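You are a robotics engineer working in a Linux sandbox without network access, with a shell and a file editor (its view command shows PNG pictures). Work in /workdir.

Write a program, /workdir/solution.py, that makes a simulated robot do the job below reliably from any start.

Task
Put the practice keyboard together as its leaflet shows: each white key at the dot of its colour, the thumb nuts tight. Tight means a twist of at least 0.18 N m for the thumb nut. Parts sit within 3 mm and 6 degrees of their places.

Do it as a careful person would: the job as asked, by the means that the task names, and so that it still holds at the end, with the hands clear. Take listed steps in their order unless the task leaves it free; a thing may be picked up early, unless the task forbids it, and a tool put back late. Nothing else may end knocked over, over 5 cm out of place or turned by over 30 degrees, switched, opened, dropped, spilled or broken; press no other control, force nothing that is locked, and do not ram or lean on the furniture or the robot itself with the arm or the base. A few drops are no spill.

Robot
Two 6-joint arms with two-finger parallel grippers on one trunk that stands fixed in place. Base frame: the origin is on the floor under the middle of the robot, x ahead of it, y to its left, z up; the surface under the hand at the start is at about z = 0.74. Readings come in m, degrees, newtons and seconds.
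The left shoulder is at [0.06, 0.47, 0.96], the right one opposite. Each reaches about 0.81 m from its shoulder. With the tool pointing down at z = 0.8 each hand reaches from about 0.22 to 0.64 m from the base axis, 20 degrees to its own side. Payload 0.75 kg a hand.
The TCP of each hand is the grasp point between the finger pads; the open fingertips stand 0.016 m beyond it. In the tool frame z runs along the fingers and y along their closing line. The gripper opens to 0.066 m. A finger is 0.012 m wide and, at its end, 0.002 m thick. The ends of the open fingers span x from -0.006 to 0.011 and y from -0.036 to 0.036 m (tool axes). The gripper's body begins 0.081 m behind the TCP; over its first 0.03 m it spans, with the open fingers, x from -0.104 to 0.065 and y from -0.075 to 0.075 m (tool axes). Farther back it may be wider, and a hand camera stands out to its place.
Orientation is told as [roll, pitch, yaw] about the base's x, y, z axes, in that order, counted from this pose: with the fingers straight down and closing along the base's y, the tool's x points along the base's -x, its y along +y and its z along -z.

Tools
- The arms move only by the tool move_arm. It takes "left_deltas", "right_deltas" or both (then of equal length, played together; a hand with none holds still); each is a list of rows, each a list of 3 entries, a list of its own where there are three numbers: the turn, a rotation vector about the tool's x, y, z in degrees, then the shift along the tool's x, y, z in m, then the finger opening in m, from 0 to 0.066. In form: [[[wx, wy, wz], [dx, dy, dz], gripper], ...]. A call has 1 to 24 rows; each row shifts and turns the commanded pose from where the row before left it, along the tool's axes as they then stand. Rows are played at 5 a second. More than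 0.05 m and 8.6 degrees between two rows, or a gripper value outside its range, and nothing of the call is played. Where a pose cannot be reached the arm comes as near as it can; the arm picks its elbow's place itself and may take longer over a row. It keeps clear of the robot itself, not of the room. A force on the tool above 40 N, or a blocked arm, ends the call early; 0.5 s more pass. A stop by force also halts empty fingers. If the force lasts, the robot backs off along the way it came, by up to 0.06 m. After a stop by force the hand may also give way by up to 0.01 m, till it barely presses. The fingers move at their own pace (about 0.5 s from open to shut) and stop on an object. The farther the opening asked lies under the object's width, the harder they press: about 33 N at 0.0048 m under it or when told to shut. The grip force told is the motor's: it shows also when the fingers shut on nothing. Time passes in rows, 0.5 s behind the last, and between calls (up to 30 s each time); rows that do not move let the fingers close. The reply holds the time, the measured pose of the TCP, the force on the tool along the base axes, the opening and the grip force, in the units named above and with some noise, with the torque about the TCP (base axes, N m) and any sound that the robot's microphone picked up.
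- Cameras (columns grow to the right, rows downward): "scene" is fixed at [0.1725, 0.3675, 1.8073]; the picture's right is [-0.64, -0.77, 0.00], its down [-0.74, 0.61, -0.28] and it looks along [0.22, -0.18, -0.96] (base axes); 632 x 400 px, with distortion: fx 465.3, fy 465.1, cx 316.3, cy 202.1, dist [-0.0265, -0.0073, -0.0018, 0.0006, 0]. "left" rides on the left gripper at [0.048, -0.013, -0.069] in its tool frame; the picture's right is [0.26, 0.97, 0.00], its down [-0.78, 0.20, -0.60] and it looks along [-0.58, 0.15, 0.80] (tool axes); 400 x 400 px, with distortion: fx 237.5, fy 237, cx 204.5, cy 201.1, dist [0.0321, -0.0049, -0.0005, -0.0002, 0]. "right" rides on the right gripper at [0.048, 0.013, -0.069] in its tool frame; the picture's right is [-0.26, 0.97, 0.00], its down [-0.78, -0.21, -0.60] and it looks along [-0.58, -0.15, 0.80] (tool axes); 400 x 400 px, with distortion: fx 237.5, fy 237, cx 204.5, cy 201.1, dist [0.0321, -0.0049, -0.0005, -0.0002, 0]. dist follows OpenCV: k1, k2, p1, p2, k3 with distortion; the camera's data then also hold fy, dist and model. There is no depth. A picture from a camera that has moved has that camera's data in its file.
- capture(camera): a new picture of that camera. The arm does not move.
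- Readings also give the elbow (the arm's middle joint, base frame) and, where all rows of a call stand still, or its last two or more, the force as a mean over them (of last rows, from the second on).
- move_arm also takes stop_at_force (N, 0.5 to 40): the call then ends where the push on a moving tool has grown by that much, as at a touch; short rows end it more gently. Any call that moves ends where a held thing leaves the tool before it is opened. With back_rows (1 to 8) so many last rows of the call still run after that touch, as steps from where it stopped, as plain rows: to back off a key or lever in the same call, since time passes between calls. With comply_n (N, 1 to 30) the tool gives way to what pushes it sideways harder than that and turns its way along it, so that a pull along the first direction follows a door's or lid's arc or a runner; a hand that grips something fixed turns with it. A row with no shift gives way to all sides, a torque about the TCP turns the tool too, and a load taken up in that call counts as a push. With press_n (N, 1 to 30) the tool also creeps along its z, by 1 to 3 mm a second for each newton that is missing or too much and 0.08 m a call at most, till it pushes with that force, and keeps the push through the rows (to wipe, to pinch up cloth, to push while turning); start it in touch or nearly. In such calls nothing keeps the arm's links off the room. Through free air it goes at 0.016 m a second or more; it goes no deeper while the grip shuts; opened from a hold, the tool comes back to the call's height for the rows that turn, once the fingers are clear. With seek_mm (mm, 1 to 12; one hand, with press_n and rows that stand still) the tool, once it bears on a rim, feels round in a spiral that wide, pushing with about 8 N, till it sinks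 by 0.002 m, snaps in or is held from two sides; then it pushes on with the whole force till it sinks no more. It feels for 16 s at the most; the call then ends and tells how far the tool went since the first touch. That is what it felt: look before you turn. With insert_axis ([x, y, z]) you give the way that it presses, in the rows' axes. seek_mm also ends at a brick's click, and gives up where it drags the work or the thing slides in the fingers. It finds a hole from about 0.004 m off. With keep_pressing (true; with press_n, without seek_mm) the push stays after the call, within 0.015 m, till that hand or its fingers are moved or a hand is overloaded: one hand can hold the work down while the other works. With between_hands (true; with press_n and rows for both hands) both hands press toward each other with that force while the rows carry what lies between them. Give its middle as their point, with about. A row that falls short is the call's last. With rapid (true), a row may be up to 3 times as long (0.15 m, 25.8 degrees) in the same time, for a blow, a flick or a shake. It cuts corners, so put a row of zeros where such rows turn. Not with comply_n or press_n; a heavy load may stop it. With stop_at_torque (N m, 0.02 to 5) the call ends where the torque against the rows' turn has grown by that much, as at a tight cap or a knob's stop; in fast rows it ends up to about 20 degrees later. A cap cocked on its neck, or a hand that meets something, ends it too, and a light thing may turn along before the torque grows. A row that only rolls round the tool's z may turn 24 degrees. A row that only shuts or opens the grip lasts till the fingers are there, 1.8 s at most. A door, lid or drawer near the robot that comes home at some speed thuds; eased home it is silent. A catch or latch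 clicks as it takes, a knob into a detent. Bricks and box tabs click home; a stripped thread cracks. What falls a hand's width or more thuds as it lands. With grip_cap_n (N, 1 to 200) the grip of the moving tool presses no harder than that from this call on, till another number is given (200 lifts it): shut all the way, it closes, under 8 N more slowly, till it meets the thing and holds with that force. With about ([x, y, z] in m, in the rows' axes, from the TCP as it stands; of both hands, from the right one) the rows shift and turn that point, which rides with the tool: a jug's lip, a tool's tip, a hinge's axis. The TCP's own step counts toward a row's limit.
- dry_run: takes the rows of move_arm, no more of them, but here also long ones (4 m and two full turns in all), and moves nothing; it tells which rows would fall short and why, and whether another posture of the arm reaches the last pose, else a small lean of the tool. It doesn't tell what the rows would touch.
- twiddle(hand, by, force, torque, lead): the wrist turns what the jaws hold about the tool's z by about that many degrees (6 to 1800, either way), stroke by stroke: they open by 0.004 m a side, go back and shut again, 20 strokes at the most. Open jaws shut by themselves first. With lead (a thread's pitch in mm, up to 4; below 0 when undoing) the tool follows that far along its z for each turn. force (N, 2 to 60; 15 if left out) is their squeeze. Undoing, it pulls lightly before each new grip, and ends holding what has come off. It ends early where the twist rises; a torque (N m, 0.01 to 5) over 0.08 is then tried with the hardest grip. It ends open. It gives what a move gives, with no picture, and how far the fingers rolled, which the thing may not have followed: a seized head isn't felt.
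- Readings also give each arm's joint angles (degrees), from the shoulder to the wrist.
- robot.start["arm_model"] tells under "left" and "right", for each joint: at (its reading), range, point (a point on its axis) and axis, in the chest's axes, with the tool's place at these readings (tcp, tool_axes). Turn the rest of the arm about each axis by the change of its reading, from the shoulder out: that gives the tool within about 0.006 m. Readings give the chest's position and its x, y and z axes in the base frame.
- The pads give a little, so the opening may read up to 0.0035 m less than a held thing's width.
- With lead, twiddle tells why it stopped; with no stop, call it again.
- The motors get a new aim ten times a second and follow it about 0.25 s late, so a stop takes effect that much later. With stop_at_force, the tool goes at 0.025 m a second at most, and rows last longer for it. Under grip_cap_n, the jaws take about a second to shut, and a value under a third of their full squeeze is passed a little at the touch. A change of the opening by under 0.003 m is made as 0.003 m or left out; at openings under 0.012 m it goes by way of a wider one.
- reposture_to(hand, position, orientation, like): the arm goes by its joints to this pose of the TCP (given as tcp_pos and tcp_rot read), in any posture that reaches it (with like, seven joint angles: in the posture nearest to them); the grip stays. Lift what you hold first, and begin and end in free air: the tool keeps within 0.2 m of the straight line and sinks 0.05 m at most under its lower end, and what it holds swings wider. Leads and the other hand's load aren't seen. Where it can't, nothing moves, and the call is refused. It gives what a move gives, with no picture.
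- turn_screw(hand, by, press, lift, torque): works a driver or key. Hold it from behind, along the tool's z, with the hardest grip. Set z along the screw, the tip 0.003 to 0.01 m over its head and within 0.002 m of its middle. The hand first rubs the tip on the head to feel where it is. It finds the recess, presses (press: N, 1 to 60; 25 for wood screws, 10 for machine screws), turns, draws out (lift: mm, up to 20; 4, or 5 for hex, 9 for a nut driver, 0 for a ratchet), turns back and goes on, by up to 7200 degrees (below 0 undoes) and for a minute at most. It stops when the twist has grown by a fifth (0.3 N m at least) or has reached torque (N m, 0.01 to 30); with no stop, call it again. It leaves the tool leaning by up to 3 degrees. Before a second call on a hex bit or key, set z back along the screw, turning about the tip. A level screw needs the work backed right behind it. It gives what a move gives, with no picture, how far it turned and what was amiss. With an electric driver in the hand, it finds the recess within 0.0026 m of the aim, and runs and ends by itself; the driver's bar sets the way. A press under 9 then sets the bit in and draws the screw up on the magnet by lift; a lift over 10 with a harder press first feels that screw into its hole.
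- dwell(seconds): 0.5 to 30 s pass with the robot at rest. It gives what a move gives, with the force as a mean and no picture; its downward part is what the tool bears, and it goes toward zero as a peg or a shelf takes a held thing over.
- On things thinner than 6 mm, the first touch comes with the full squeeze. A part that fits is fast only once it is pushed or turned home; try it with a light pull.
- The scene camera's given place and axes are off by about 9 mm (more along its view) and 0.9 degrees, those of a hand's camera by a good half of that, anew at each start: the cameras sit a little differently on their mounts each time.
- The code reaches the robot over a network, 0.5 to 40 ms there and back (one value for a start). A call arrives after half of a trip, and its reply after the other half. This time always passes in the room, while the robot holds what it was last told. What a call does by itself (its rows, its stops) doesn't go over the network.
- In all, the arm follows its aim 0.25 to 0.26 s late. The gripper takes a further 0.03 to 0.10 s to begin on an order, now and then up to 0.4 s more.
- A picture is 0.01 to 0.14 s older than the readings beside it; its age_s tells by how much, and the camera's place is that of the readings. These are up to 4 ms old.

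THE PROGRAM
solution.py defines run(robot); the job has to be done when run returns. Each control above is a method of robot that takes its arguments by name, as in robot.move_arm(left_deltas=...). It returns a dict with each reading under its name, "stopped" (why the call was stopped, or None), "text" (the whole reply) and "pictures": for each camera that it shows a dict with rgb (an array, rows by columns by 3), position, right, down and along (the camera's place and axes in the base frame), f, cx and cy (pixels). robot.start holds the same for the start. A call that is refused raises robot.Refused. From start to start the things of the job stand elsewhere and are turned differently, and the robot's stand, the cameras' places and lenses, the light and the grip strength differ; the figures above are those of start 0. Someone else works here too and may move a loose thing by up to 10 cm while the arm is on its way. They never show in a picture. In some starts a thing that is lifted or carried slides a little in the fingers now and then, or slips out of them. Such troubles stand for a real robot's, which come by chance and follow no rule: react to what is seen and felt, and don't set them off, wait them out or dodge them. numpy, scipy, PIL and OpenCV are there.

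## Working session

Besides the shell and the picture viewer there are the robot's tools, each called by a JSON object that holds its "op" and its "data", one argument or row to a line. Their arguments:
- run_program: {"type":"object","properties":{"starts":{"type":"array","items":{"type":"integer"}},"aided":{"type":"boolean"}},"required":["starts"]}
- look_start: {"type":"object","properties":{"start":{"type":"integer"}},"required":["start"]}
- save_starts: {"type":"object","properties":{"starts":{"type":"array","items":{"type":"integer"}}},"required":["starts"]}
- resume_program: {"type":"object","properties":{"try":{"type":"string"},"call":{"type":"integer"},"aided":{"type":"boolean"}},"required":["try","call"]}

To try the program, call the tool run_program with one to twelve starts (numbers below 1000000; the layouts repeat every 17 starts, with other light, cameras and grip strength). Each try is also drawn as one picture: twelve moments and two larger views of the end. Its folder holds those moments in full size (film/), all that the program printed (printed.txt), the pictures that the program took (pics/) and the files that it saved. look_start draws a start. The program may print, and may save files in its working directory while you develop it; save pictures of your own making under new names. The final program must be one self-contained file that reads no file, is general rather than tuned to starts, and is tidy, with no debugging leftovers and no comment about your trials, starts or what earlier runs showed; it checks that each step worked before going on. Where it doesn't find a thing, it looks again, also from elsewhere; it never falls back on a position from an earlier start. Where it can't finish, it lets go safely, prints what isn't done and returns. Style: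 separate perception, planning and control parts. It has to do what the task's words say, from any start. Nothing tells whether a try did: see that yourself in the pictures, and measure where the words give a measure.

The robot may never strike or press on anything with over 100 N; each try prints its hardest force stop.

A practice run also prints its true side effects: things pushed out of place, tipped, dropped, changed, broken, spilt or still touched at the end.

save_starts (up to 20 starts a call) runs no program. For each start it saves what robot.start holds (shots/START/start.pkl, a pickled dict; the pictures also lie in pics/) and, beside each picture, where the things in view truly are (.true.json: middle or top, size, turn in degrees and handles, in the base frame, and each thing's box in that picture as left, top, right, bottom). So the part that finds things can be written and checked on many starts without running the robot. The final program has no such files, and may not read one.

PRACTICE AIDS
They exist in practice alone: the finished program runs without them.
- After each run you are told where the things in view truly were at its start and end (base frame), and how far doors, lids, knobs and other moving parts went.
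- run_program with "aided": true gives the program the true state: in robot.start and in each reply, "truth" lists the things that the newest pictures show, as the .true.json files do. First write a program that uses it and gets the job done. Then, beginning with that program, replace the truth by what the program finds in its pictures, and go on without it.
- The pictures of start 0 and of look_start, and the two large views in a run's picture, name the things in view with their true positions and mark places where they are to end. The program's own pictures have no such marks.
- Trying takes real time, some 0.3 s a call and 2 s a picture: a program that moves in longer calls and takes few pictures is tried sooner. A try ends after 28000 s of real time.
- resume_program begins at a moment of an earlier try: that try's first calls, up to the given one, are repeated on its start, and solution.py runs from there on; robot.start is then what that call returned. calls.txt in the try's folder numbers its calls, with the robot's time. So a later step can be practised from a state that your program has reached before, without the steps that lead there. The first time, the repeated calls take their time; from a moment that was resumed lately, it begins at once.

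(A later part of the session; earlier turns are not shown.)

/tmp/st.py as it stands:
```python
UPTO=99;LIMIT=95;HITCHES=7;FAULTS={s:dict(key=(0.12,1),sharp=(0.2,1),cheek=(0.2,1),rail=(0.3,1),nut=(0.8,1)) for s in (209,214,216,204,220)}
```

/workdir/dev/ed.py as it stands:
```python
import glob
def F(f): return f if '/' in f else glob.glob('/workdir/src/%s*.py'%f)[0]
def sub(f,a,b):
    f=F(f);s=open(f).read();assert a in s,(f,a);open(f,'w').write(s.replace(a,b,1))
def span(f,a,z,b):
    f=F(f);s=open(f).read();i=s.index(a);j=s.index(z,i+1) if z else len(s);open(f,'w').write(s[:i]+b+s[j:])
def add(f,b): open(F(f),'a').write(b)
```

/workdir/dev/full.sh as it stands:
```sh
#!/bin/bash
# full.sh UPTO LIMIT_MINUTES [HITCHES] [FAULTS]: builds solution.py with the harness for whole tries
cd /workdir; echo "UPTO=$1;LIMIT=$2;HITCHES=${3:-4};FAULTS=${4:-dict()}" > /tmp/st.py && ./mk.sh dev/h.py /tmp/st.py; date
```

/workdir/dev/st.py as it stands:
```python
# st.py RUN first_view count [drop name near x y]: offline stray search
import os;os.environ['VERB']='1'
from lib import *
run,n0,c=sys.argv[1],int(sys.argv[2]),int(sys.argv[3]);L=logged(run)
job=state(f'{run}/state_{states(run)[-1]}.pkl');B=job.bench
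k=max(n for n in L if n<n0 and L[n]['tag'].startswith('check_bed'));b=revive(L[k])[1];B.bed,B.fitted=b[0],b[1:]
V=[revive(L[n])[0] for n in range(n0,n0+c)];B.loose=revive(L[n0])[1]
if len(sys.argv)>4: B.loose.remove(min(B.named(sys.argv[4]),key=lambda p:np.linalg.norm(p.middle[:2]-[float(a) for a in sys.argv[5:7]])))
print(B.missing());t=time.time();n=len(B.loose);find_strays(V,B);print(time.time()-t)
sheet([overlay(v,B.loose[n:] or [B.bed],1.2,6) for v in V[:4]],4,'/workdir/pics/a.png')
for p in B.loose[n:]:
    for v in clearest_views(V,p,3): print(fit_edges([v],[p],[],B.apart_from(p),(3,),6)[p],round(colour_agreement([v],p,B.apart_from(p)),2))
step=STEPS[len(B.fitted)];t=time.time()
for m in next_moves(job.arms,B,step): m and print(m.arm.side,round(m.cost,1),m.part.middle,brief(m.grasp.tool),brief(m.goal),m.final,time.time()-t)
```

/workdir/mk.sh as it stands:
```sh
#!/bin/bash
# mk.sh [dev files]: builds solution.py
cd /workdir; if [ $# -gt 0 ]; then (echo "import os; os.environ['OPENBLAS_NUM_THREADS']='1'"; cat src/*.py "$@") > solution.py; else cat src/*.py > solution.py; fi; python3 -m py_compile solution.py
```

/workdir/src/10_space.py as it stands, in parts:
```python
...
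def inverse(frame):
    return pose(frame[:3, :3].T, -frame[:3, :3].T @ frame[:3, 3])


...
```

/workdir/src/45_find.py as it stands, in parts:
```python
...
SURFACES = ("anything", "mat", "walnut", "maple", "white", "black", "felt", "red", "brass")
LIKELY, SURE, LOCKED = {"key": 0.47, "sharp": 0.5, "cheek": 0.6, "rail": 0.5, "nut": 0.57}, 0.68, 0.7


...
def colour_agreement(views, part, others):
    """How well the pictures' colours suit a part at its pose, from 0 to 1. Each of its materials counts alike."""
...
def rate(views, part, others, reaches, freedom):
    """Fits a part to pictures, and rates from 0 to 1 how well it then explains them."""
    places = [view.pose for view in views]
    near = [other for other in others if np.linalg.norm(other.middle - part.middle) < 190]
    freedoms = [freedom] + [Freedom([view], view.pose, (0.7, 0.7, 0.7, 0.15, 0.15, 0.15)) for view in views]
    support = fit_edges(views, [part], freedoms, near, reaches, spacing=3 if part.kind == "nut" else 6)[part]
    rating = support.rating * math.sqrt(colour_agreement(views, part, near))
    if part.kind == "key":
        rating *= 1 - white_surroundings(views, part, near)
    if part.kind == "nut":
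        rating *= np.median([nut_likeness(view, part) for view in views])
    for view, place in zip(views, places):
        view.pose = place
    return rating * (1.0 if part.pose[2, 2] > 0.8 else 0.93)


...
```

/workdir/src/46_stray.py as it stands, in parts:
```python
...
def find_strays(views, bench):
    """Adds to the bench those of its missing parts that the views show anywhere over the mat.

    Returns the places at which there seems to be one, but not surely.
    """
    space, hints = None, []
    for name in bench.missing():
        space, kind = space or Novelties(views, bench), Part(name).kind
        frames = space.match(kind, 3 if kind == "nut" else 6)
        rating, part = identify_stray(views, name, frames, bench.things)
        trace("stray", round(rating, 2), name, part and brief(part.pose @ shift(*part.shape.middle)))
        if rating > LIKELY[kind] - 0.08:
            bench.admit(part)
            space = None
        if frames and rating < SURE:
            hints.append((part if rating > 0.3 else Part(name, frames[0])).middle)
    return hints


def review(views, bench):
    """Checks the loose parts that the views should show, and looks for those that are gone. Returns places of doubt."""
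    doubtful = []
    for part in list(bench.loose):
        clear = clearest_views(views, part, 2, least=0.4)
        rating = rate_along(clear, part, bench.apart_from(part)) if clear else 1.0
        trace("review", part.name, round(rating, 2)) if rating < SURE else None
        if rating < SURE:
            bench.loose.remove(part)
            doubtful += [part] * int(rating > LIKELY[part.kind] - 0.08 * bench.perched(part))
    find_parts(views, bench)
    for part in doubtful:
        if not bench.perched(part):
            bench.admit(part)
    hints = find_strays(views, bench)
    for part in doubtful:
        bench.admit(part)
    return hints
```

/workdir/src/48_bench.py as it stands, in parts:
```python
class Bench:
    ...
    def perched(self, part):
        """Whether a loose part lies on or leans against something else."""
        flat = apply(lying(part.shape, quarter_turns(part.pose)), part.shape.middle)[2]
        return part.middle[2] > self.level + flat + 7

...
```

```bash
cd /workdir; cat src/22_kit.py src/48_bench.py src/90_run.py
```

```text
# The bed's frame: x away from the player, y to the left, the origin in the middle of its underside.
# A part's frame: x along it, from its front end on, and z up from its underside.
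NOTES = ("do", "re", "mi", "fa", "sol", "la", "si")
PIN_Y = [(5.5 - k) * 13.71 for k in range(12)]
NOTE_Y = dict(zip(NOTES, (PIN_Y[k] for k in (0, 2, 4, 5, 7, 9, 11))))
SHARP_Y = [PIN_Y[k] for k in (1, 3, 6, 8, 10)]
DOT_Y = {note: (3 - k) * 23.5 for k, note in enumerate(NOTES)}
BED_TOP, KEY_SEAT, KEY_HEIGHT, CHEEK_HEIGHT, RAIL_HEIGHT, NUT_HEIGHT = 16.5, 25.8, 18.0, 36.0, 16.0, 14.0
BALANCE_X, BALANCE_TOP, GUIDE_X, GUIDE_TOP = 19.4, 53.6, 82.5, 47.5
STUD_X, STUD_Y, STUD_TOP, SHANK_TOP, DOWEL_X, DOWEL_TOP = 50.6, 98.0, 84.6, 64.0, -50.2, 30.5
THREAD_LENGTH, THREAD_PITCH = 6.0, 1.0
PRINT = 0.03


def bed_shape():
    width = around(0, 165.4)
    solids = [box("walnut", around(0, 243.4), around(0, 222.6), (0, BED_TOP)),
              box("felt", (-74, -46), width, (BED_TOP, 19.5)),
              box("maple", around(BALANCE_X, 6.5), width, (BED_TOP, KEY_SEAT - 0.3)),
              box("crimson", around(BALANCE_X, 6.5), width, (KEY_SEAT - 0.3, KEY_SEAT)),
              box("maple", (94.6, 110.9), width, (BED_TOP, 26.2)),
              box("felt", (94.6, 110.9), width, (26.2, 26.5))]
    solids += [rod(note, -109.2, y, 9, (BED_TOP - 2, BED_TOP + PRINT)) for note, y in DOT_Y.items()]
    for y in PIN_Y:
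        solids += pin("steel", BALANCE_X, y, 1.5, (KEY_SEAT, BALANCE_TOP))
        solids += pin("steel", GUIDE_X, y, 1.5, (BED_TOP, GUIDE_TOP))
    for y in (-STUD_Y, STUD_Y):
        solids += [rod("steel", STUD_X, y, 2.6, (BED_TOP, SHANK_TOP)), rod("steel", STUD_X, y, 2.9, (SHANK_TOP, STUD_TOP))]
        solids += pin("steel", DOWEL_X, y, 2.6, (BED_TOP, DOWEL_TOP))
    return Shape(solids)


def key_fittings(hole_x):
    through = (-PRINT, KEY_HEIGHT + PRINT)
    return [box("hole", around(hole_x, 6.4), around(0, 4.55), through),
            box("hole", around(hole_x + 63, 8.3), around(0, 4.45), through),
            rod("lead", hole_x + 77.1, 0, 4, (KEY_HEIGHT - 2, through[1])),
            rod("lead", hole_x + 89.1, 0, 4, (KEY_HEIGHT - 2, through[1]))]


def white_key_shape(note):
    head, tail, body = DOT_Y[note] - NOTE_Y[note], around(0, 13), (0, KEY_HEIGHT)
    return Shape([box("white", (0, 44.3), around(head, 21.5), body),
                  box("white", (44.3, 105.2), tail, (KEY_HEIGHT - 0.4, KEY_HEIGHT)),
                  box("maple", (44.3, 105.2), tail, (0, KEY_HEIGHT - 0.4)),
                  box("maple", (105.2, 210), tail, body),
                  rod(note, 16.9, head, 8.8, (KEY_HEIGHT - 2, KEY_HEIGHT + PRINT))] + key_fittings(114.25))


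def sharp_shape():
    tail, body = around(0, 12.5), (0, KEY_HEIGHT)
    return Shape([box("black", (0, 58.5), tail, body), box("black", (3, 58.5), around(0, 10), (KEY_HEIGHT, 28.6)),
                  box("maple", (58.5, 163.6), tail, body)] + key_fittings(67.7))


def bar_shape(material, length, width, height, holes):
    return Shape([box(material, (0, length), around(0, width), (0, height))]
                 + [rod("hole", x, 0, radius, (-PRINT, height + PRINT)) for x, radius in holes])


def nut_shape():
    return Shape([rod("brass", 0, 0, 13, (4.1, NUT_HEIGHT - 0.7)), rod("brass", 0, 0, 12.3, (3.4, NUT_HEIGHT)),
                  rod("brass", 0, 0, 8, (0, 3.4)), rod("bore", 0, 0, 3.35, (-PRINT, NUT_HEIGHT + PRINT))])


SHAPES = {"bed": bed_shape(), **{note: white_key_shape(note) for note in NOTES}, "sharp": sharp_shape(),
          "cheek": bar_shape("walnut", 210, 24.8, CHEEK_HEIGHT, ((45, 3.7), (145.8, 3.7))),
          "rail": bar_shape("red", 222, 23.8, RAIL_HEIGHT, ((13, 3.85), (209, 3.85))), "nut": nut_shape()}


class Part:
    """One thing of the kit. Its pose is None while it isn't known where the thing is."""

    def __init__(self, name, place=None):
        self.name, self.shape, self.pose = name, SHAPES[name], place
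        self.kind = "key" if name in NOTES else name

    @property
    def middle(self):
        return apply(self.pose, self.shape.middle)

    @property
    def upright(self):
        return self.pose[2, 2] > 0.95 if self.kind == "nut" else not quarter_turns(self.pose)

    @property
    def on_edge(self):
        """Whether this is a nut that lies on neither of its faces. It mirrors the room then, and its turn is hard to see."""
        return self.kind == "nut" and abs(self.pose[2, 2]) < 0.95

    @property
    def lowest(self):
        return apply(self.pose, self.shape.corners)[:, 2].min()


# A step of the leaflet: the part, its seat in the bed's frame, and the pins (x, y, top) that it goes on to.
Step = collections.namedtuple("Step", "name seat pins")


def key_step(name, y, hole_x):
    return Step(name, shift(BALANCE_X - hole_x, y, KEY_SEAT), ((BALANCE_X, y, BALANCE_TOP), (GUIDE_X, y, GUIDE_TOP)))


STUDS = ((STUD_X, STUD_Y, STUD_TOP), (STUD_X, -STUD_Y, STUD_TOP))
RAIL_SEAT = BED_TOP + CHEEK_HEIGHT
STEPS = ([key_step(note, y, 114.25) for note, y in NOTE_Y.items()]
         + [key_step("sharp", y, 67.7) for y in SHARP_Y]
         + [Step("cheek", shift(DOWEL_X - 45, stud[1], BED_TOP), (stud, (DOWEL_X, stud[1], DOWEL_TOP))) for stud in STUDS]
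         + [Step("rail", shift(STUD_X, -111, RAIL_SEAT) @ turn_z(np.pi / 2), STUDS)]
         + [Step("nut", shift(*stud[:2], RAIL_SEAT + RAIL_HEIGHT), (stud,)) for stud in STUDS])
TABLE, MAT_THICKNESS = 740.0, 9.0


class Bench:
    """What is known about the things on the table."""

    def __init__(self):
        self.bed, self.loose, self.fitted = None, [], []
        self.mat, self.tight = None, []

    @property
    def level(self):
        """The height of the mat."""
        return self.bed.pose[2, 3] if self.bed else TABLE + MAT_THICKNESS

    @property
    def things(self):
        return [self.bed] * bool(self.bed) + self.fitted + self.loose

    def apart_from(self, *parts):
        return [thing for thing in self.things if thing not in parts]

    def stand_ins(self):
        """Copies of the fitted parts that can serve as landmarks, and the play that each of them has on its pins."""
        copies = [Part(part.name, part.pose) for part in self.fitted]
        return copies, [resting([copy], 0.7, 0.4, lift=0.3, tilt=0.4) for copy in copies]

    def sliding(self, riders, distance):
        """The freedom of the bed to have slid by about a distance, with what is fitted on it and with these riders."""
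        return resting([self.bed] + self.fitted + riders, distance, distance / 3, lift=1e-3, tilt=1e-4)

    def named(self, name):
        return [part for part in self.loose if part.name == name]

    def missing(self):
        names = [step.name for step in STEPS]
        for part in self.fitted + self.loose:
            names.remove(part.name)
        return names

    def admit(self, part):
        """Takes in a part that was found, if one of its name is missing and nothing else is in its place."""
        if part.name in self.missing() and not any(other is part or overlap(part, other) for other in self.things):
            self.loose.append(part)

    def take_as_fitted(self, part, step):
        part.pose = self.bed.pose @ step.seat @ shift(z=THREAD_LENGTH * (part.kind == "nut"))
        self.loose.remove(part)
        self.fitted.append(part)

    def outline_mat(self, views):
        """Finds the mat's four corners."""
        top = TopView(views, self.level, self.things)
        blue = cv2.morphologyEx(np.uint8(top.odds["mat"] > 0.5), cv2.MORPH_OPEN, np.ones((4, 4), np.uint8))
        covered = blue.copy()
        for thing in self.things:
            cells = (apply(thing.pose, thing.shape.corners)[:, 1::-1] - top.CORNER[::-1]) / top.CELL
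            cv2.polylines(covered, [cv2.convexHull(np.int32(cells))], True, 1, 12)
        labels = cv2.connectedComponents(covered)[1]
        corner = np.int32((apply(self.bed.pose, self.bed.shape.corners[0])[:2] - top.CORNER) / top.CELL)
        cells = np.argwhere((labels == labels[tuple(corner)]) & (blue > 0))
        cells = cells * top.CELL + top.CORNER if len(cells) > 999 else apply(self.bed.pose, self.bed.shape.corners)[:, :2]
        self.mat = cv2.boxPoints(cv2.minAreaRect(np.float32(cells)))

    def inside_mat(self, points):
        """How far points lie inside the mat's edge."""
        inward = unit(self.mat.mean(0) - (self.mat + np.roll(self.mat, 1, 0)) / 2)
        return (points[..., :2] @ inward.T - (self.mat * inward).sum(1)).min(-1)

    def floor(self, points):
        """The height of the mat, with its rim, or of the bare table at some points."""
        return self.level - MAT_THICKNESS * (self.inside_mat(points) < -8)

    def perched(self, part):
        """Whether a loose part lies on or leans against something else."""
        flat = apply(lying(part.shape, quarter_turns(part.pose)), part.shape.middle)[2]
        return part.middle[2] > self.level + flat + 7

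    def on_offer(self, places):
        """How believable it is, from 0 to 1, that a part has its middle at these places."""
        outside = np.maximum(-self.inside_mat(places), 0)
        return np.where((outside < 190) & (places[:, 0] > 190), 1 - outside / 700, 0)



# ======================================================================
# The job
# ======================================================================

class Assembly:
    """Goes through the leaflet's steps, and sorts out what goes wrong on the way."""

    MOST_MOVES = {"fit": 14, "tighten": 4}

    def __init__(self, robot):
        self.arms, self.bench = [Arm(robot, side) for side in ("left", "right")], Bench()
        self.lookout = Lookout(self.arms, self.bench)
        self.fitter = Fitter(self.lookout)
        self.hitches = (Trouble, robot.Refused)
        self.move, self.failed_takes, self.unseated = None, [], []

    def left_to_do(self):
        """The tasks that are still open, in their order: (verb, step)."""
        bench = self.bench
        return ([("tighten", step) for part, step in zip(bench.fitted, STEPS) if part.kind == "nut" and part not in bench.tight]
                + [("fit", step) for step in STEPS[len(bench.fitted):]])

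    def attempt(self, action, *arguments):
        """Returns whether an action went through."""
        try:
            action(*arguments)
            return True
        except self.hitches as hitch:
            print(f"Hitch: {hitch}.")
            trace("HITCH", action.__name__, hitch)
            return False

    def fit(self, step):
        """Makes one move toward fitting a step's part: to its seat, to a better place, upright, or clear of another."""
        arms, bench, fitter = self.arms, self.bench, self.fitter
        for part in bench.named(step.name):
            if in_seat(part, bench.bed.pose @ step.seat):
                bench.take_as_fitted(part, step)
                return
        move, onward = next_moves(arms, bench, step)
        if not move or sum(np.linalg.norm(place - move.part.middle) < 15 for place in self.failed_takes) > 1:
            self.loosen([move.part] if move else bench.named(step.name))
            return
        trace("STEP", step.name, move.part.name, move.arm.side, move.final, bool(onward), round(move.cost, 1), brief(move.grasp.tool))
        self.move = move
        self.failed_takes.append(move.part.middle)
        fitter.take(move)
        self.failed_takes = []
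        if onward:
            fitter.hand_over(move, onward)
        if not move.final:
            fitter.put_down(onward or move)
            if move.part.kind == "nut":
                self.lookout.check_place(move.part.middle)
            return
        (fitter.start_nut if step.name == "nut" else fitter.seat)(move, step)
        bench.take_as_fitted(move.part, step)

    def loosen(self, parts):
        """Pushes one of some parts that can't be taken as they lie."""
        self.move, self.failed_takes = shoving_move(self.arms, self.bench, parts), []
        if not self.move:
            raise Trouble("no hand can get at the next part")
        trace("SHOVE", self.move.part.name, self.move.arm.side, brief(self.move.start), brief(self.move.goal))
        self.fitter.shove(self.move)

    def tighten(self, step):
        nut = next(part for part, its_step in zip(self.bench.fitted, STEPS) if its_step is step)
        Screwing(self.lookout, nut, step).tighten()
        self.bench.tight.append(nut)

    def check_bed(self):
        """Finds the bed again, and takes back the last step if its part isn't where it was put."""
        bench, view = self.bench, self.lookout.check_bed()
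        if not view:
            raise Trouble("the key bed is nowhere to be seen")
        if bench.fitted and bench.fitted[-1] not in bench.tight and bench.fitted[-1] in self.lookout.astray(view):
            bench.loose.append(bench.fitted.pop())
            self.lookout.check_place(bench.loose[-1].middle)

    def unload(self, arm):
        if arm.holding:
            self.fitter.put_down(unloading_move(arm, self.bench))

    def recover(self, step):
        """Frees the hands after a hitch, and finds out how things stand."""
        for arm in self.arms:
            self.attempt(self.fitter.back_off, arm)
        self.attempt(self.check_bed)
        for arm in self.arms:
            if not self.attempt(self.unload, arm):
                self.attempt(self.fitter.back_off, arm)
        if self.move:
            self.move.arm.mishaps[id(self.move.grasp)] += 1
        for part in [self.move.part] if self.move else self.bench.named(step.name)[-1:]:
            self.attempt(self.lookout.check_place, part.middle)
        self.attempt(self.lookout.find_missing)

    def work(self):
        """Works through the tasks. A nut that won't go tight is passed over; a part that won't fit ends the work."""
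        moves = collections.Counter()
        self.attempt(self.lookout.find_missing)
        while tasks := [(verb, step) for verb, step in self.left_to_do() if moves[verb, id(step)] <= self.MOST_MOVES[verb]]:
            (verb, step), self.move = tasks[0], None
            moves[verb, id(step)] += 1
            if moves["fit", id(step)] > self.MOST_MOVES["fit"]:
                return
            if any(arm.held for arm in self.arms) or not self.attempt(self.fit if verb == "fit" else self.tighten, step):
                self.recover(step)

    def inspect(self):
        """A last look at the keyboard, from well above it."""
        view = self.lookout.check_bed()
        self.unseated = self.lookout.astray(view) if view else []

    def clear_hands(self):
        for arm in self.arms:
            self.attempt(self.unload, arm)
            self.attempt(self.lookout.park, arm)

    def report(self):
        tasks = [f"seat the {part.name}" for part in self.unseated] + [f"{verb} the {step.name}" for verb, step in self.left_to_do()]
        print(f"Not done: {', '.join(tasks)}." if tasks else "The keyboard is put together, and both nuts are tight.")


def run(robot):
    job = Assembly(robot)
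    surveyed = job.attempt(job.lookout.survey) or job.attempt(job.lookout.survey)
    if surveyed:
        job.work()
    job.clear_hands()
    if surveyed:
        job.attempt(job.inspect)
    job.report()
```

```bash
cd /workdir/dev; python3 - <<'E'
from ed import *
sub('45','''    rating = support.rating * math.sqrt(colour_agreement(views, part, near))
''','''    rating = support.rating * (1.0 if part.on_edge else math.sqrt(colour_agreement(views, part, near)))
''')
sub('45','''LIKELY, SURE, LOCKED = {"key": 0.47, "sharp": 0.5, "cheek": 0.6, "rail": 0.5, "nut": 0.57}, 0.68, 0.7
''','''SURE, LOCKED = 0.68, 0.7
LIKELY = {"key": 0.47, "sharp": 0.5, "cheek": 0.6, "rail": 0.5, "nut": 0.57}
LIKELY_ASTRAY = {"key": 0.39, "sharp": 0.42, "cheek": 0.52, "rail": 0.42, "nut": 0.55}
''')
sub('46','if rating > LIKELY[kind] - 0.08:','if rating > LIKELY_ASTRAY[kind]:')
sub('46','int(rating > LIKELY[part.kind] - 0.08 * bench.perched(part))','int(rating > (LIKELY_ASTRAY if bench.perched(part) else LIKELY)[part.kind])')
E
time VERB=1 python3 n4.py 2>&1 | grep -v '^stray?' | cut -c1-200
```

```text
find nut 0.91 0.44 nut (205.7 211.4 759.9 | -16.0 -0.9 0.4)
find nut 0.9 0.59 nut (213.0 189.7 764.4 | -20.1 -0.7 4.4)
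find nut 0.88 0.5 nut (204.0 286.7 758.3 | 17.4 0.8 -179.7)
find nut 0.87 0.52 nut (200.3 317.4 757.7 | 0.3 -2.9 0.1)
find nut 0.87 0.57 nut (200.5 303.8 756.2 | -19.4 -2.6 1.4)
['(213.0 189.7 764.4 | -20.1 -0.7 4.4)'] 0 2
find nut 0.87 0.46 nut (187.8 181.9 748.2 | 180.0 0.1 32.2)
find nut 0.86 0.0 None None
find nut 0.85 0.0 None None
find nut 0.84 0.0 None None
find nut 0.84 0.0 None None
stray 0.66 nut (487.7 57.7 806.7 | 64.2 -3.1 113.9)
['(487.7 57.7 806.7 | 64.2 -3.1 113.9)'] 1 14
  move ('left', False, np.float64(11.5), '(483.6 57.5 818.8 | 180.0 -10.0 7.4)', '(267.8 354.9 773.0 | -180.0 -43.0 -90.2)', 'up', np.float64(0.43), np.float64(0.84)) 1
find nut 0.87 0.28 nut (266.8 671.5 756.3 | -20.5 1.4 -141.1)
find nut 0.82 0.0 None None
find nut 0.81 0.27 nut (259.8 681.3 751.1 | 21.1 -1.5 34.9)
find nut 0.79 0.0 None None
find nut 0.79 0.21 nut (352.1 639.8 750.8 | -18.1 -0.5 -107.7)
stray 0.43 nut (501.5 303.2 745.9 | 59.7 0.1 30.6)
[] 1
find nut 0.85 0.27 nut (266.2 672.4 756.7 | -20.2 0.7 -144.6)
find nut 0.82 0.24 nut (260.8 680.0 752.4 | 20.4 -1.1 39.2)
find nut 0.81 0.28 nut (285.1 670.5 760.4 | 20.3 0.3 36.3)
find nut 0.77 0.37 nut (350.1 641.4 747.3 | -0.0 -0.0 -107.8)
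find nut 0.77 0.0 None None
stray 0.51 nut (499.9 300.0 751.8 | 91.6 -60.3 156.8)
[] 1
find nut 0.83 0.0 None None
find nut 0.8 0.21 nut (259.4 682.4 751.1 | 19.5 -2.5 58.1)
find nut 0.78 0.0 None None
find nut 0.77 0.18 nut (251.8 691.1 746.4 | 18.7 -1.4 50.9)
find nut 0.75 0.0 None None
stray 0.7 nut (500.5 309.7 759.0 | -42.4 0.3 0.1)
[('(500.5 309.7 759.0 | -42.4 0.3 0.1)', array([0.  , 0.67, 0.74]))] 0
find nut 0.84 0.52 nut (205.8 -312.9 746.8 | -180.0 0.1 171.1)
find nut 0.79 0.4 nut (205.1 -316.7 746.5 | 180.0 -0.0 -1.5)
find nut 0.75 0.0 None None
find nut 0.74 0.0 None None
find nut 0.7 0.47 nut (207.3 -311.6 750.5 | -19.9 0.9 -35.1)
stray 0.72 nut (207.7 -312.5 749.4 | -150.9 -4.1 85.5)
['(207.7 -312.5 749.4 | -150.9 -4.1 85.5)'] 0
find nut 0.96 0.7 nut (270.1 -95.3 755.8 | -180.0 -0.0 -0.5)
['(270.1 -95.3 755.8 | -180.0 -0.0 -0.5)'] 0
find nut 0.95 0.67 nut (269.6 -349.9 755.9 | 180.0 -0.1 34.7)
find nut 0.7 0.0 None None
find nut 0.69 0.0 None None
find nut 0.67 0.0 None None
find nut 0.64 0.0 None None
['(269.6 -349.9 755.9 | 180.0 -0.1 34.7)'] 0
real	0m59.762s
user	0m57.129s
sys	0m1.163s
```

```bash
cd /workdir; grep -n "def identify" -A 9 src/45_find.py | cut -c1-220
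```

```text
256:def identify(views, names, frame, others):
257-    """Which of these like things lies at a level frame, and how: flat, on another of its sides or propped up. (rating, part)"""
258-    sample = Part("re" if names[0] in NOTES and len(names) > 1 else names[0], frame)
259-    views, rated, middle = clearest_views(views, sample, 3), [(0.0, None)], shift(*sample.shape.middle)
260-    sides = {"nut": (2,), "cheek": (1,), "rail": (1,)}.get(sample.kind, (1, -1, 2))
261-    level = [shift(y=aside) for aside in (0, 4, -4)] + [lying(sample.shape, quarters) for quarters in sides]
262-    propped = [shift(z=4) @ middle @ turn_x(roll * DEG) @ inverse(middle) for roll in (0, 18, -18)]
263-    for start, flat in [(start, True) for start in level] + [(start, False) for start in propped] if views else ():
264-        part = Part(sample.name, frame @ start)
265-        if rate(views, part, others, (9, 5), resting([part], 15, 6, *((1.5, 0.1) if flat else (9, 4)))) < 0.25:
```

```bash
cd /workdir/dev; python3 - <<'E'
from ed import *
sub('45','''@ inverse(middle) for roll in (0, 18, -18)]''','''@ inverse(middle) for roll in (0, 18, -18) if sample.kind != "nut"]''')
E
time VERB=1 python3 n4.py 2>&1 | grep -v '^stray?' | grep -v 'None None' | cut -c1-200 | head -14; cd ..; sed -n 1,400p src/80_skills.py
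```

```text
find nut 0.91 0.38 nut (201.5 210.8 757.3 | -0.0 -0.0 0.1)
find nut 0.9 0.33 nut (196.3 200.0 757.3 | 180.0 -0.0 3.9)
find nut 0.88 0.4 nut (201.9 290.2 757.4 | -0.0 0.0 -180.0)
find nut 0.87 0.42 nut (202.1 314.1 757.3 | -0.0 0.0 -0.2)
find nut 0.87 0.43 nut (202.3 303.5 757.4 | 0.0 -0.0 -0.1)
stray 0.62 nut (488.5 56.9 802.9 | -131.1 -0.5 119.3)
['(488.5 56.9 802.9 | -131.1 -0.5 119.3)'] 1 14
find nut 0.87 0.46 nut (187.8 181.9 748.2 | 180.0 0.1 32.2)
stray 0.66 nut (487.7 57.7 806.7 | 64.2 -3.1 113.9)
['(487.7 57.7 806.7 | 64.2 -3.1 113.9)'] 1 14
  move ('left', False, np.float64(11.5), '(483.6 57.5 818.8 | 180.0 -10.0 7.4)', '(267.8 354.9 773.0 | -180.0 -43.0 -90.2)', 'up', np.float64(0.43), np.float64(0.84)) 1
stray 0.43 nut (501.5 303.2 745.9 | 59.7 0.1 30.6)
[] 1
find nut 0.77 0.37 nut (350.1 641.4 747.3 | -0.0 -0.0 -107.8)


# ======================================================================
# Control: taking, setting down and fitting parts
# ======================================================================

class Lowering:
    """Brings the part in one hand down over its pins, first one pin and then the other."""

    def __init__(self, lookout, arm, step, goal):
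        self.lookout, self.bench, self.arm, self.part = lookout, lookout.bench, arm, arm.held
        self.seat = inverse(self.bench.bed.pose) @ goal
        self.seat[2, 3] = step.seat[2, 3]
        camera = apply(self.seat @ inverse(arm.hold), arm.kinematics.mount[:3, 3])
        self.pins = np.array(sorted(step.pins, key=lambda pin: (-pin[2], np.linalg.norm(pin - camera))))
        self.span = self.pins[-1] - self.pins[0]
        self.first_depth = 5.0 if self.part.kind in ("key", "sharp") else 7.0
        # Where both pins are equally high, the part is tilted so that it meets the second one later.
        self.tilt = np.cross(self.span, UP) * max(0.0, 1.2 * self.first_depth + self.span[2]) / max(self.span @ self.span, 1)

    def over(self, height, aside=(0, 0), swing=0.0, tilted=1.0):
        """The tool pose that holds the first hole at a height over its pin, shifted aside or swung about the pin."""
        pivot = shift(*self.pins[0, :2], self.seat[2, 3])
        turn = pivot @ turn_z(swing) @ from_twist(np.r_[0, 0, 0, tilted * self.tilt]) @ inverse(pivot)
        return self.bench.bed.pose @ shift(*aside, height - self.seat[2, 3]) @ turn @ self.seat @ inverse(self.arm.hold)

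    @property
    def holes(self):
        """Where the lower ends of the part's holes were last seen, in the bed's frame."""
        holes = self.pins * (1, 1, 0) + UP * self.seat[2, 3]
        return apply(inverse(self.bench.bed.pose) @ self.part.pose @ inverse(self.seat), holes)

    @property
    def height(self):
        return self.holes[0, 2]

    def depths(self):
        """Looks, and returns how deep each pin is in its hole; zero or less where it isn't in."""
        self.lookout.sight_bed(self.arm)
        offsets = self.pins - self.holes
        trace("  holes", (-offsets).round(1).tolist(), self.arm.reply[self.arm.side + "_ft_force"])
        return offsets[:, 2] * (np.linalg.norm(offsets[:, :2], axis=1) < 4)

    def approach(self):
        arm, top = self.arm, self.pins[0, 2]
        self.lookout.send(arm, above(arm.kinematics, self.over(top), 38))
        self.lookout.sight_bed(arm, first=True)

    def feel_for_hole(self, height, radii):
        """Circles the part on the pin that holds it up. A soft arm gives way sideways as it presses, which is made up for."""
        aside = np.zeros(2)
        for radius in radii:
            miss = self.arm.miss(self.over(height))
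            trace("    step", miss.round(1), radius, self.arm.reply[self.arm.side + "_ft_force"])
            if miss[2] > -0.4 * self.first_depth:
                return
            aside = np.clip(aside + 0.8 * miss[:2], -4, 4)
            self.arm.steer([shift(*aside) @ self.over(height, radius * way) for _, way in circling(11)], True)

    def meet_first_pin(self):
        arm, top = self.arm, self.pins[0, 2]
        for radius in (1.0, 1.4, 1.9, 1.4, 2.4):
            arm.glide(self.over(top + 5 + 1.5 * arm.scatter))
            self.depths()
            way_there = [blend(arm.tool, self.over(top + 1), share) for share in np.linspace(0.25, 1, 6)]
            arm.steer(way_there + [self.over(top - depth) for depth in np.arange(self.first_depth + 1)], True)
            self.feel_for_hole(top - self.first_depth, (radius, radius + 0.7))
            if self.depths()[0] > 0.47 * self.first_depth:
                return
        raise Trouble(f"the {self.part.name} does not find its pin")

    def slide(self, end, tilted=1.0):
        """Takes the part along its pins to a height, in short steps, and jiggles it past the step in a stud."""
        arm, height, binds = self.arm, self.height, 0
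        while height != end:
            height = max(end, height - 9, SHANK_TOP - 6 if height > SHANK_TOP - 3 else end)
            arm.glide(self.over(height, tilted=tilted), 3, touching=True)
            if arm.held_up(self.over(height, tilted=tilted)):
                if self.part.kind not in ("cheek", "rail"):
                    return
                binds += 1
                self.depths()
                if binds > 8:
                    raise Trouble(f"the {self.part.name} binds on its pin")
                height = self.height
                self.jiggle(height, tilted, binds)
                self.depths()

    def jiggle(self, height, tilted, bearing):
        """Rubs the part to and fro over whatever holds it up, with a growing push."""
        self.arm.steer([self.over(height - 4 * share, (1.8 + 1.5 * share) * sway, 0, tilted)
                        for share, sway in crisscross(23, bearing)], True)

    def meet_second_pin(self, lowest):
        arm, (first, second) = self.arm, self.pins[:, 2]
        start, end = min(first - self.first_depth + 0.5, second + 3), max(lowest, second - 9)
        clear_of_neighbour = 0.6 * DEG * (self.part.kind == "key")
        for radius in (0.7, 1.4, 2.2, 3.0) + (4.0,) * (self.part.kind == "rail"):
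            if abs(self.height - start) > 2.5:
                self.slide(start)
            reach = radius / np.linalg.norm(self.span[:2]) + 0.15 * DEG
            arm.steer([self.over(start + (end - start) * share, (0, 0), clear_of_neighbour * share + reach * sway[1], 1 - share)
                       for share, sway in wiggle(22)], True)
            if self.depths().min() > 2.6:
                return
        raise Trouble(f"the {self.part.name} does not go down")

    def lowest(self):
        """The lowest height to which the hand can take the part and still open."""
        heights = self.seat[2, 3] + np.arange(0.5, 17)
        rooms = [hand_room(self.over(height, tilted=0), self.arm.width + 5, self.bench.apart_from(self.part)) for height in heights]
        return max([heights[0]] + [height + 1 for height, clear in zip(heights, rooms) if clear < 0.7])


class Fitter:
    """The hands' skills."""

    def __init__(self, lookout):
        self.lookout, self.bench = lookout, lookout.bench

    def widest_opening(self, tool, width, part):
        """The opening that leaves the fingers most room between a part and its neighbours."""
        others = self.bench.apart_from(part)
        return width + 2 * max((9, 7, 5, 4, 3), key=lambda gap: min(gap, hand_room(tool, width + 2 * gap, others, lambda points: self.bench.floor(points) - 5)))

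    def close_on(self, move, tool, wider=0.0):
        """Shuts the fingers, which are about at a tool pose, on a part. Returns by how much they missed that pose."""
        arm = move.arm
        arm.grip(0)
        trace("gripped", arm.width, arm.miss(tool).round(1), arm.reply[arm.side + "_gripper_force"])
        if not (-18 if move.part.on_edge else -4.5) < arm.width - move.grasp.width < 6 + wider:
            raise Trouble(f"the fingers did not close on the {move.part.name}")
        missed = from_twist(to_twist(inverse(arm.tool) @ tool) * (1, 0, 1, 0, 1, 0))
        arm.held, arm.hold, arm.errand = move.part, missed @ inverse(move.grasp.tool), move
        return missed

    def take(self, move):
        """Picks a loose part up."""
        arm, part, grasp = move.arm, move.part, move.grasp
        part.pose = min((part.pose @ turn for turn in symmetries(part.name)), key=lambda like: np.abs(like - move.start).sum())
        grip = inverse(part.pose) @ move.start @ grasp.tool
        arm.opening = WIDE_OPEN
        self.lookout.send(arm, above(arm.kinematics, backed_off(part.pose @ grip, 36), 14))
        if not self.lookout.sight_part(arm, part):
            raise Trouble(f"the {part.name} is not where it was")
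        tool = part.pose @ grip
        wider = 10 * np.abs(grip - grasp.tool)[:3, 1].max()
        arm.grip(self.widest_opening(tool, grasp.width + wider, part))
        if not (arm.glide(backed_off(tool, 26)) and arm.settle(tool, 1.7, 6)):
            raise Trouble(f"the fingers do not get down to the {part.name}")
        missed = self.close_on(move, tool, wider)
        if part.on_edge:
            arm.lift(45)
            return
        holds = [missed @ blend(inverse(grasp.tool), inverse(grip), share) for share in (1, 0.5)]
        if not self.lookout.fit_load(arm, arm.picture(), holds):
            arm.held = None
            raise Trouble(f"the {part.name} is not where it was")
        arm.lift(45)
        self.lookout.sight_load(arm, holds)

    def hand_over(self, offer, onward):
        """Passes the held part to the other hand."""
        giver, taker, part = offer.arm, onward.arm, offer.part
        self.lookout.send(giver, giver.kinematics.joints(offer.goal @ inverse(giver.hold)))
        self.lookout.sight_load(giver)
        taker.opening = WIDE_OPEN
        near = taker.kinematics.joints(part.pose @ onward.grasp.tool @ shift(z=-55))
        if near is None or not taker.travel(near, part.middle[2] + 20):
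            raise Trouble(f"the {taker.side} hand does not get to the {part.name}")
        self.lookout.sight_offer(taker, giver)
        tool = part.pose @ onward.grasp.tool
        taker.opening = onward.grasp.width + 20
        if not (taker.settle(tool @ shift(z=-26), 3) and taker.settle(tool, 1.7)):
            raise Trouble(f"the {taker.side} hand does not get to the {part.name}")
        self.close_on(onward._replace(start=onward.goal), tool)
        giver.held = None
        giver.grip(offer.grasp.width + 20)
        giver.glide(giver.tool @ shift(z=-60))

    def let_go(self, arm):
        """Opens the fingers just enough, and takes the hand up."""
        part, arm.held = arm.held, None
        part.pose = arm.tool @ arm.hold
        arm.grip(self.widest_opening(arm.tool, arm.width, part))
        arm.glide(shift(z=22) @ arm.tool, 6)
        arm.lift(25)
        arm.grip(WIDE_OPEN)

    def put_down(self, move):
        """Lays the held part down."""
        arm, part = move.arm, move.part
        self.lookout.send(arm, above(arm.kinematics, move.goal @ move.grasp.tool, 45))
        seen = self.lookout.fit_load(arm, arm.picture())
        tool = move.goal @ inverse(arm.hold)
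        if seen and arm.solve(tool) is not None and hand_room(tool, arm.width, self.bench.apart_from(part), self.bench.floor) > -3:
            arm.descend(tool, 7)
        else:
            arm.descend(move.goal @ move.grasp.tool, 35)
        self.let_go(arm)
        rest, level = lying(part.shape, quarter_turns(move.goal)), Part(part.name, move.goal).lowest
        part.pose = shift(*part.middle[:2], level) @ turn_z(heading(part.pose)) @ shift(*-apply(rest, part.shape.middle)[:2]) @ rest

    def shove(self, move):
        """Pushes a loose part along with the shut fingers, but not against anything that holds it."""
        arm, tool = move.arm, move.start @ move.grasp.tool
        arm.opening = 0
        self.lookout.send(arm, above(arm.kinematics, tool, 40))
        arm.descend(tool, 21)
        for share in np.linspace(0.2, 1, 5):
            if arm.near(tool, 4, 1.5):
                tool = blend(move.start, move.goal, share) @ move.grasp.tool
                arm.glide(tool, 4, touching=True)
        arm.lift(45)
        self.lookout.check_place(move.part.middle)

    def press(self, arm, part, tool, rise):
        """Pushes a part that stands `rise` too high down with the shut fingers, at the place where they held it."""
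        tip = apply(inverse(part.pose) @ tool, (PAD_MIDDLE, 0, FINGER[0, 0]))
        top = 60 - min(part.shape.cast(np.array([tip[0], 0, 60]), -UP[None])[0][0], 60)
        tool = shift(z=top - tip[2]) @ tool
        arm.opening = 0
        self.lookout.send(arm, above(arm.kinematics, tool, 25))
        arm.glide(shift(z=6) @ tool)
        for depth in np.arange(-2, rise + 2, 4):
            arm.steer([shift(*0.8 * sway, -depth - 4 * share) @ tool for share, sway in circling(8)], True)
            if arm.miss(shift(z=-depth - 4) @ tool)[2] < -7:
                break
        arm.lift(45)
        arm.grip(WIDE_OPEN)

    def seat(self, move, step):
        """Lowers the held part on to its pins, lets it go and sees that it is home."""
        arm, part = move.arm, move.part
        lowering = Lowering(self.lookout, arm, step, move.goal)
        lowering.approach()
        lowering.meet_first_pin()
        lowering.meet_second_pin(lowering.lowest())
        lowering.slide(lowering.lowest(), tilted=0)
        tool = lowering.over(lowering.lowest(), tilted=0)
        trace("release", lowering.lowest() - step.seat[2, 3], arm.miss(tool).round(1))
        self.let_go(arm)
        for presses_left in (2, 1, 0):
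            off = self.lookout.sight_seated(arm, part, lowering.seat)
            if off < (2.0 if presses_left else 2.8):
                return
            if off > 20 or not presses_left:
                raise Trouble(f"the {part.name} is not in its seat")
            self.press(arm, part, tool, off)

    def start_nut(self, move, step):
        """Slips the held nut over its stud, down to the start of the thread, and lets it go."""
        lowering = Lowering(self.lookout, move.arm, step, move.goal)
        lowering.approach()
        lowering.meet_first_pin()
        lowering.slide(step.seat[2, 3] + THREAD_LENGTH)
        if lowering.depths()[0] < 6:
            raise Trouble("the nut does not go down its stud")
        self.let_go(move.arm)

    def back_off(self, arm):
        """Takes a hand up from whatever it was doing, with its part if it still has one."""
        if arm.held and not arm.holding:
            arm.held.pose = arm.tool @ arm.hold
            self.bench.loose.remove(arm.held)
            arm.held = None
        if not arm.held and arm.opening < arm.width + 1 < WIDE_OPEN:
            arm.grip(arm.width + 8)
        arm.lift(np.clip(self.bench.level + HIGH_ENOUGH + 30 - arm.tool[2, 3], 0, 75), 6)
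real	1m11.222s
user	1m9.563s
sys	0m0.848s
```

```bash
cd /workdir; rm -f /tmp/stop; dev/full.sh 99 85 7 "{s:dict(key=(0.12,1),sharp=(0.2,1),cheek=(0.2,1),rail=(0.3,1),nut=(0.8,1)) for s in (221,222,226,230)}"; df -h /workdir | tail -1
```

```text
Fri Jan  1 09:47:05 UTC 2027
/dev/vda        252G  6.6G   75G   9% /
```

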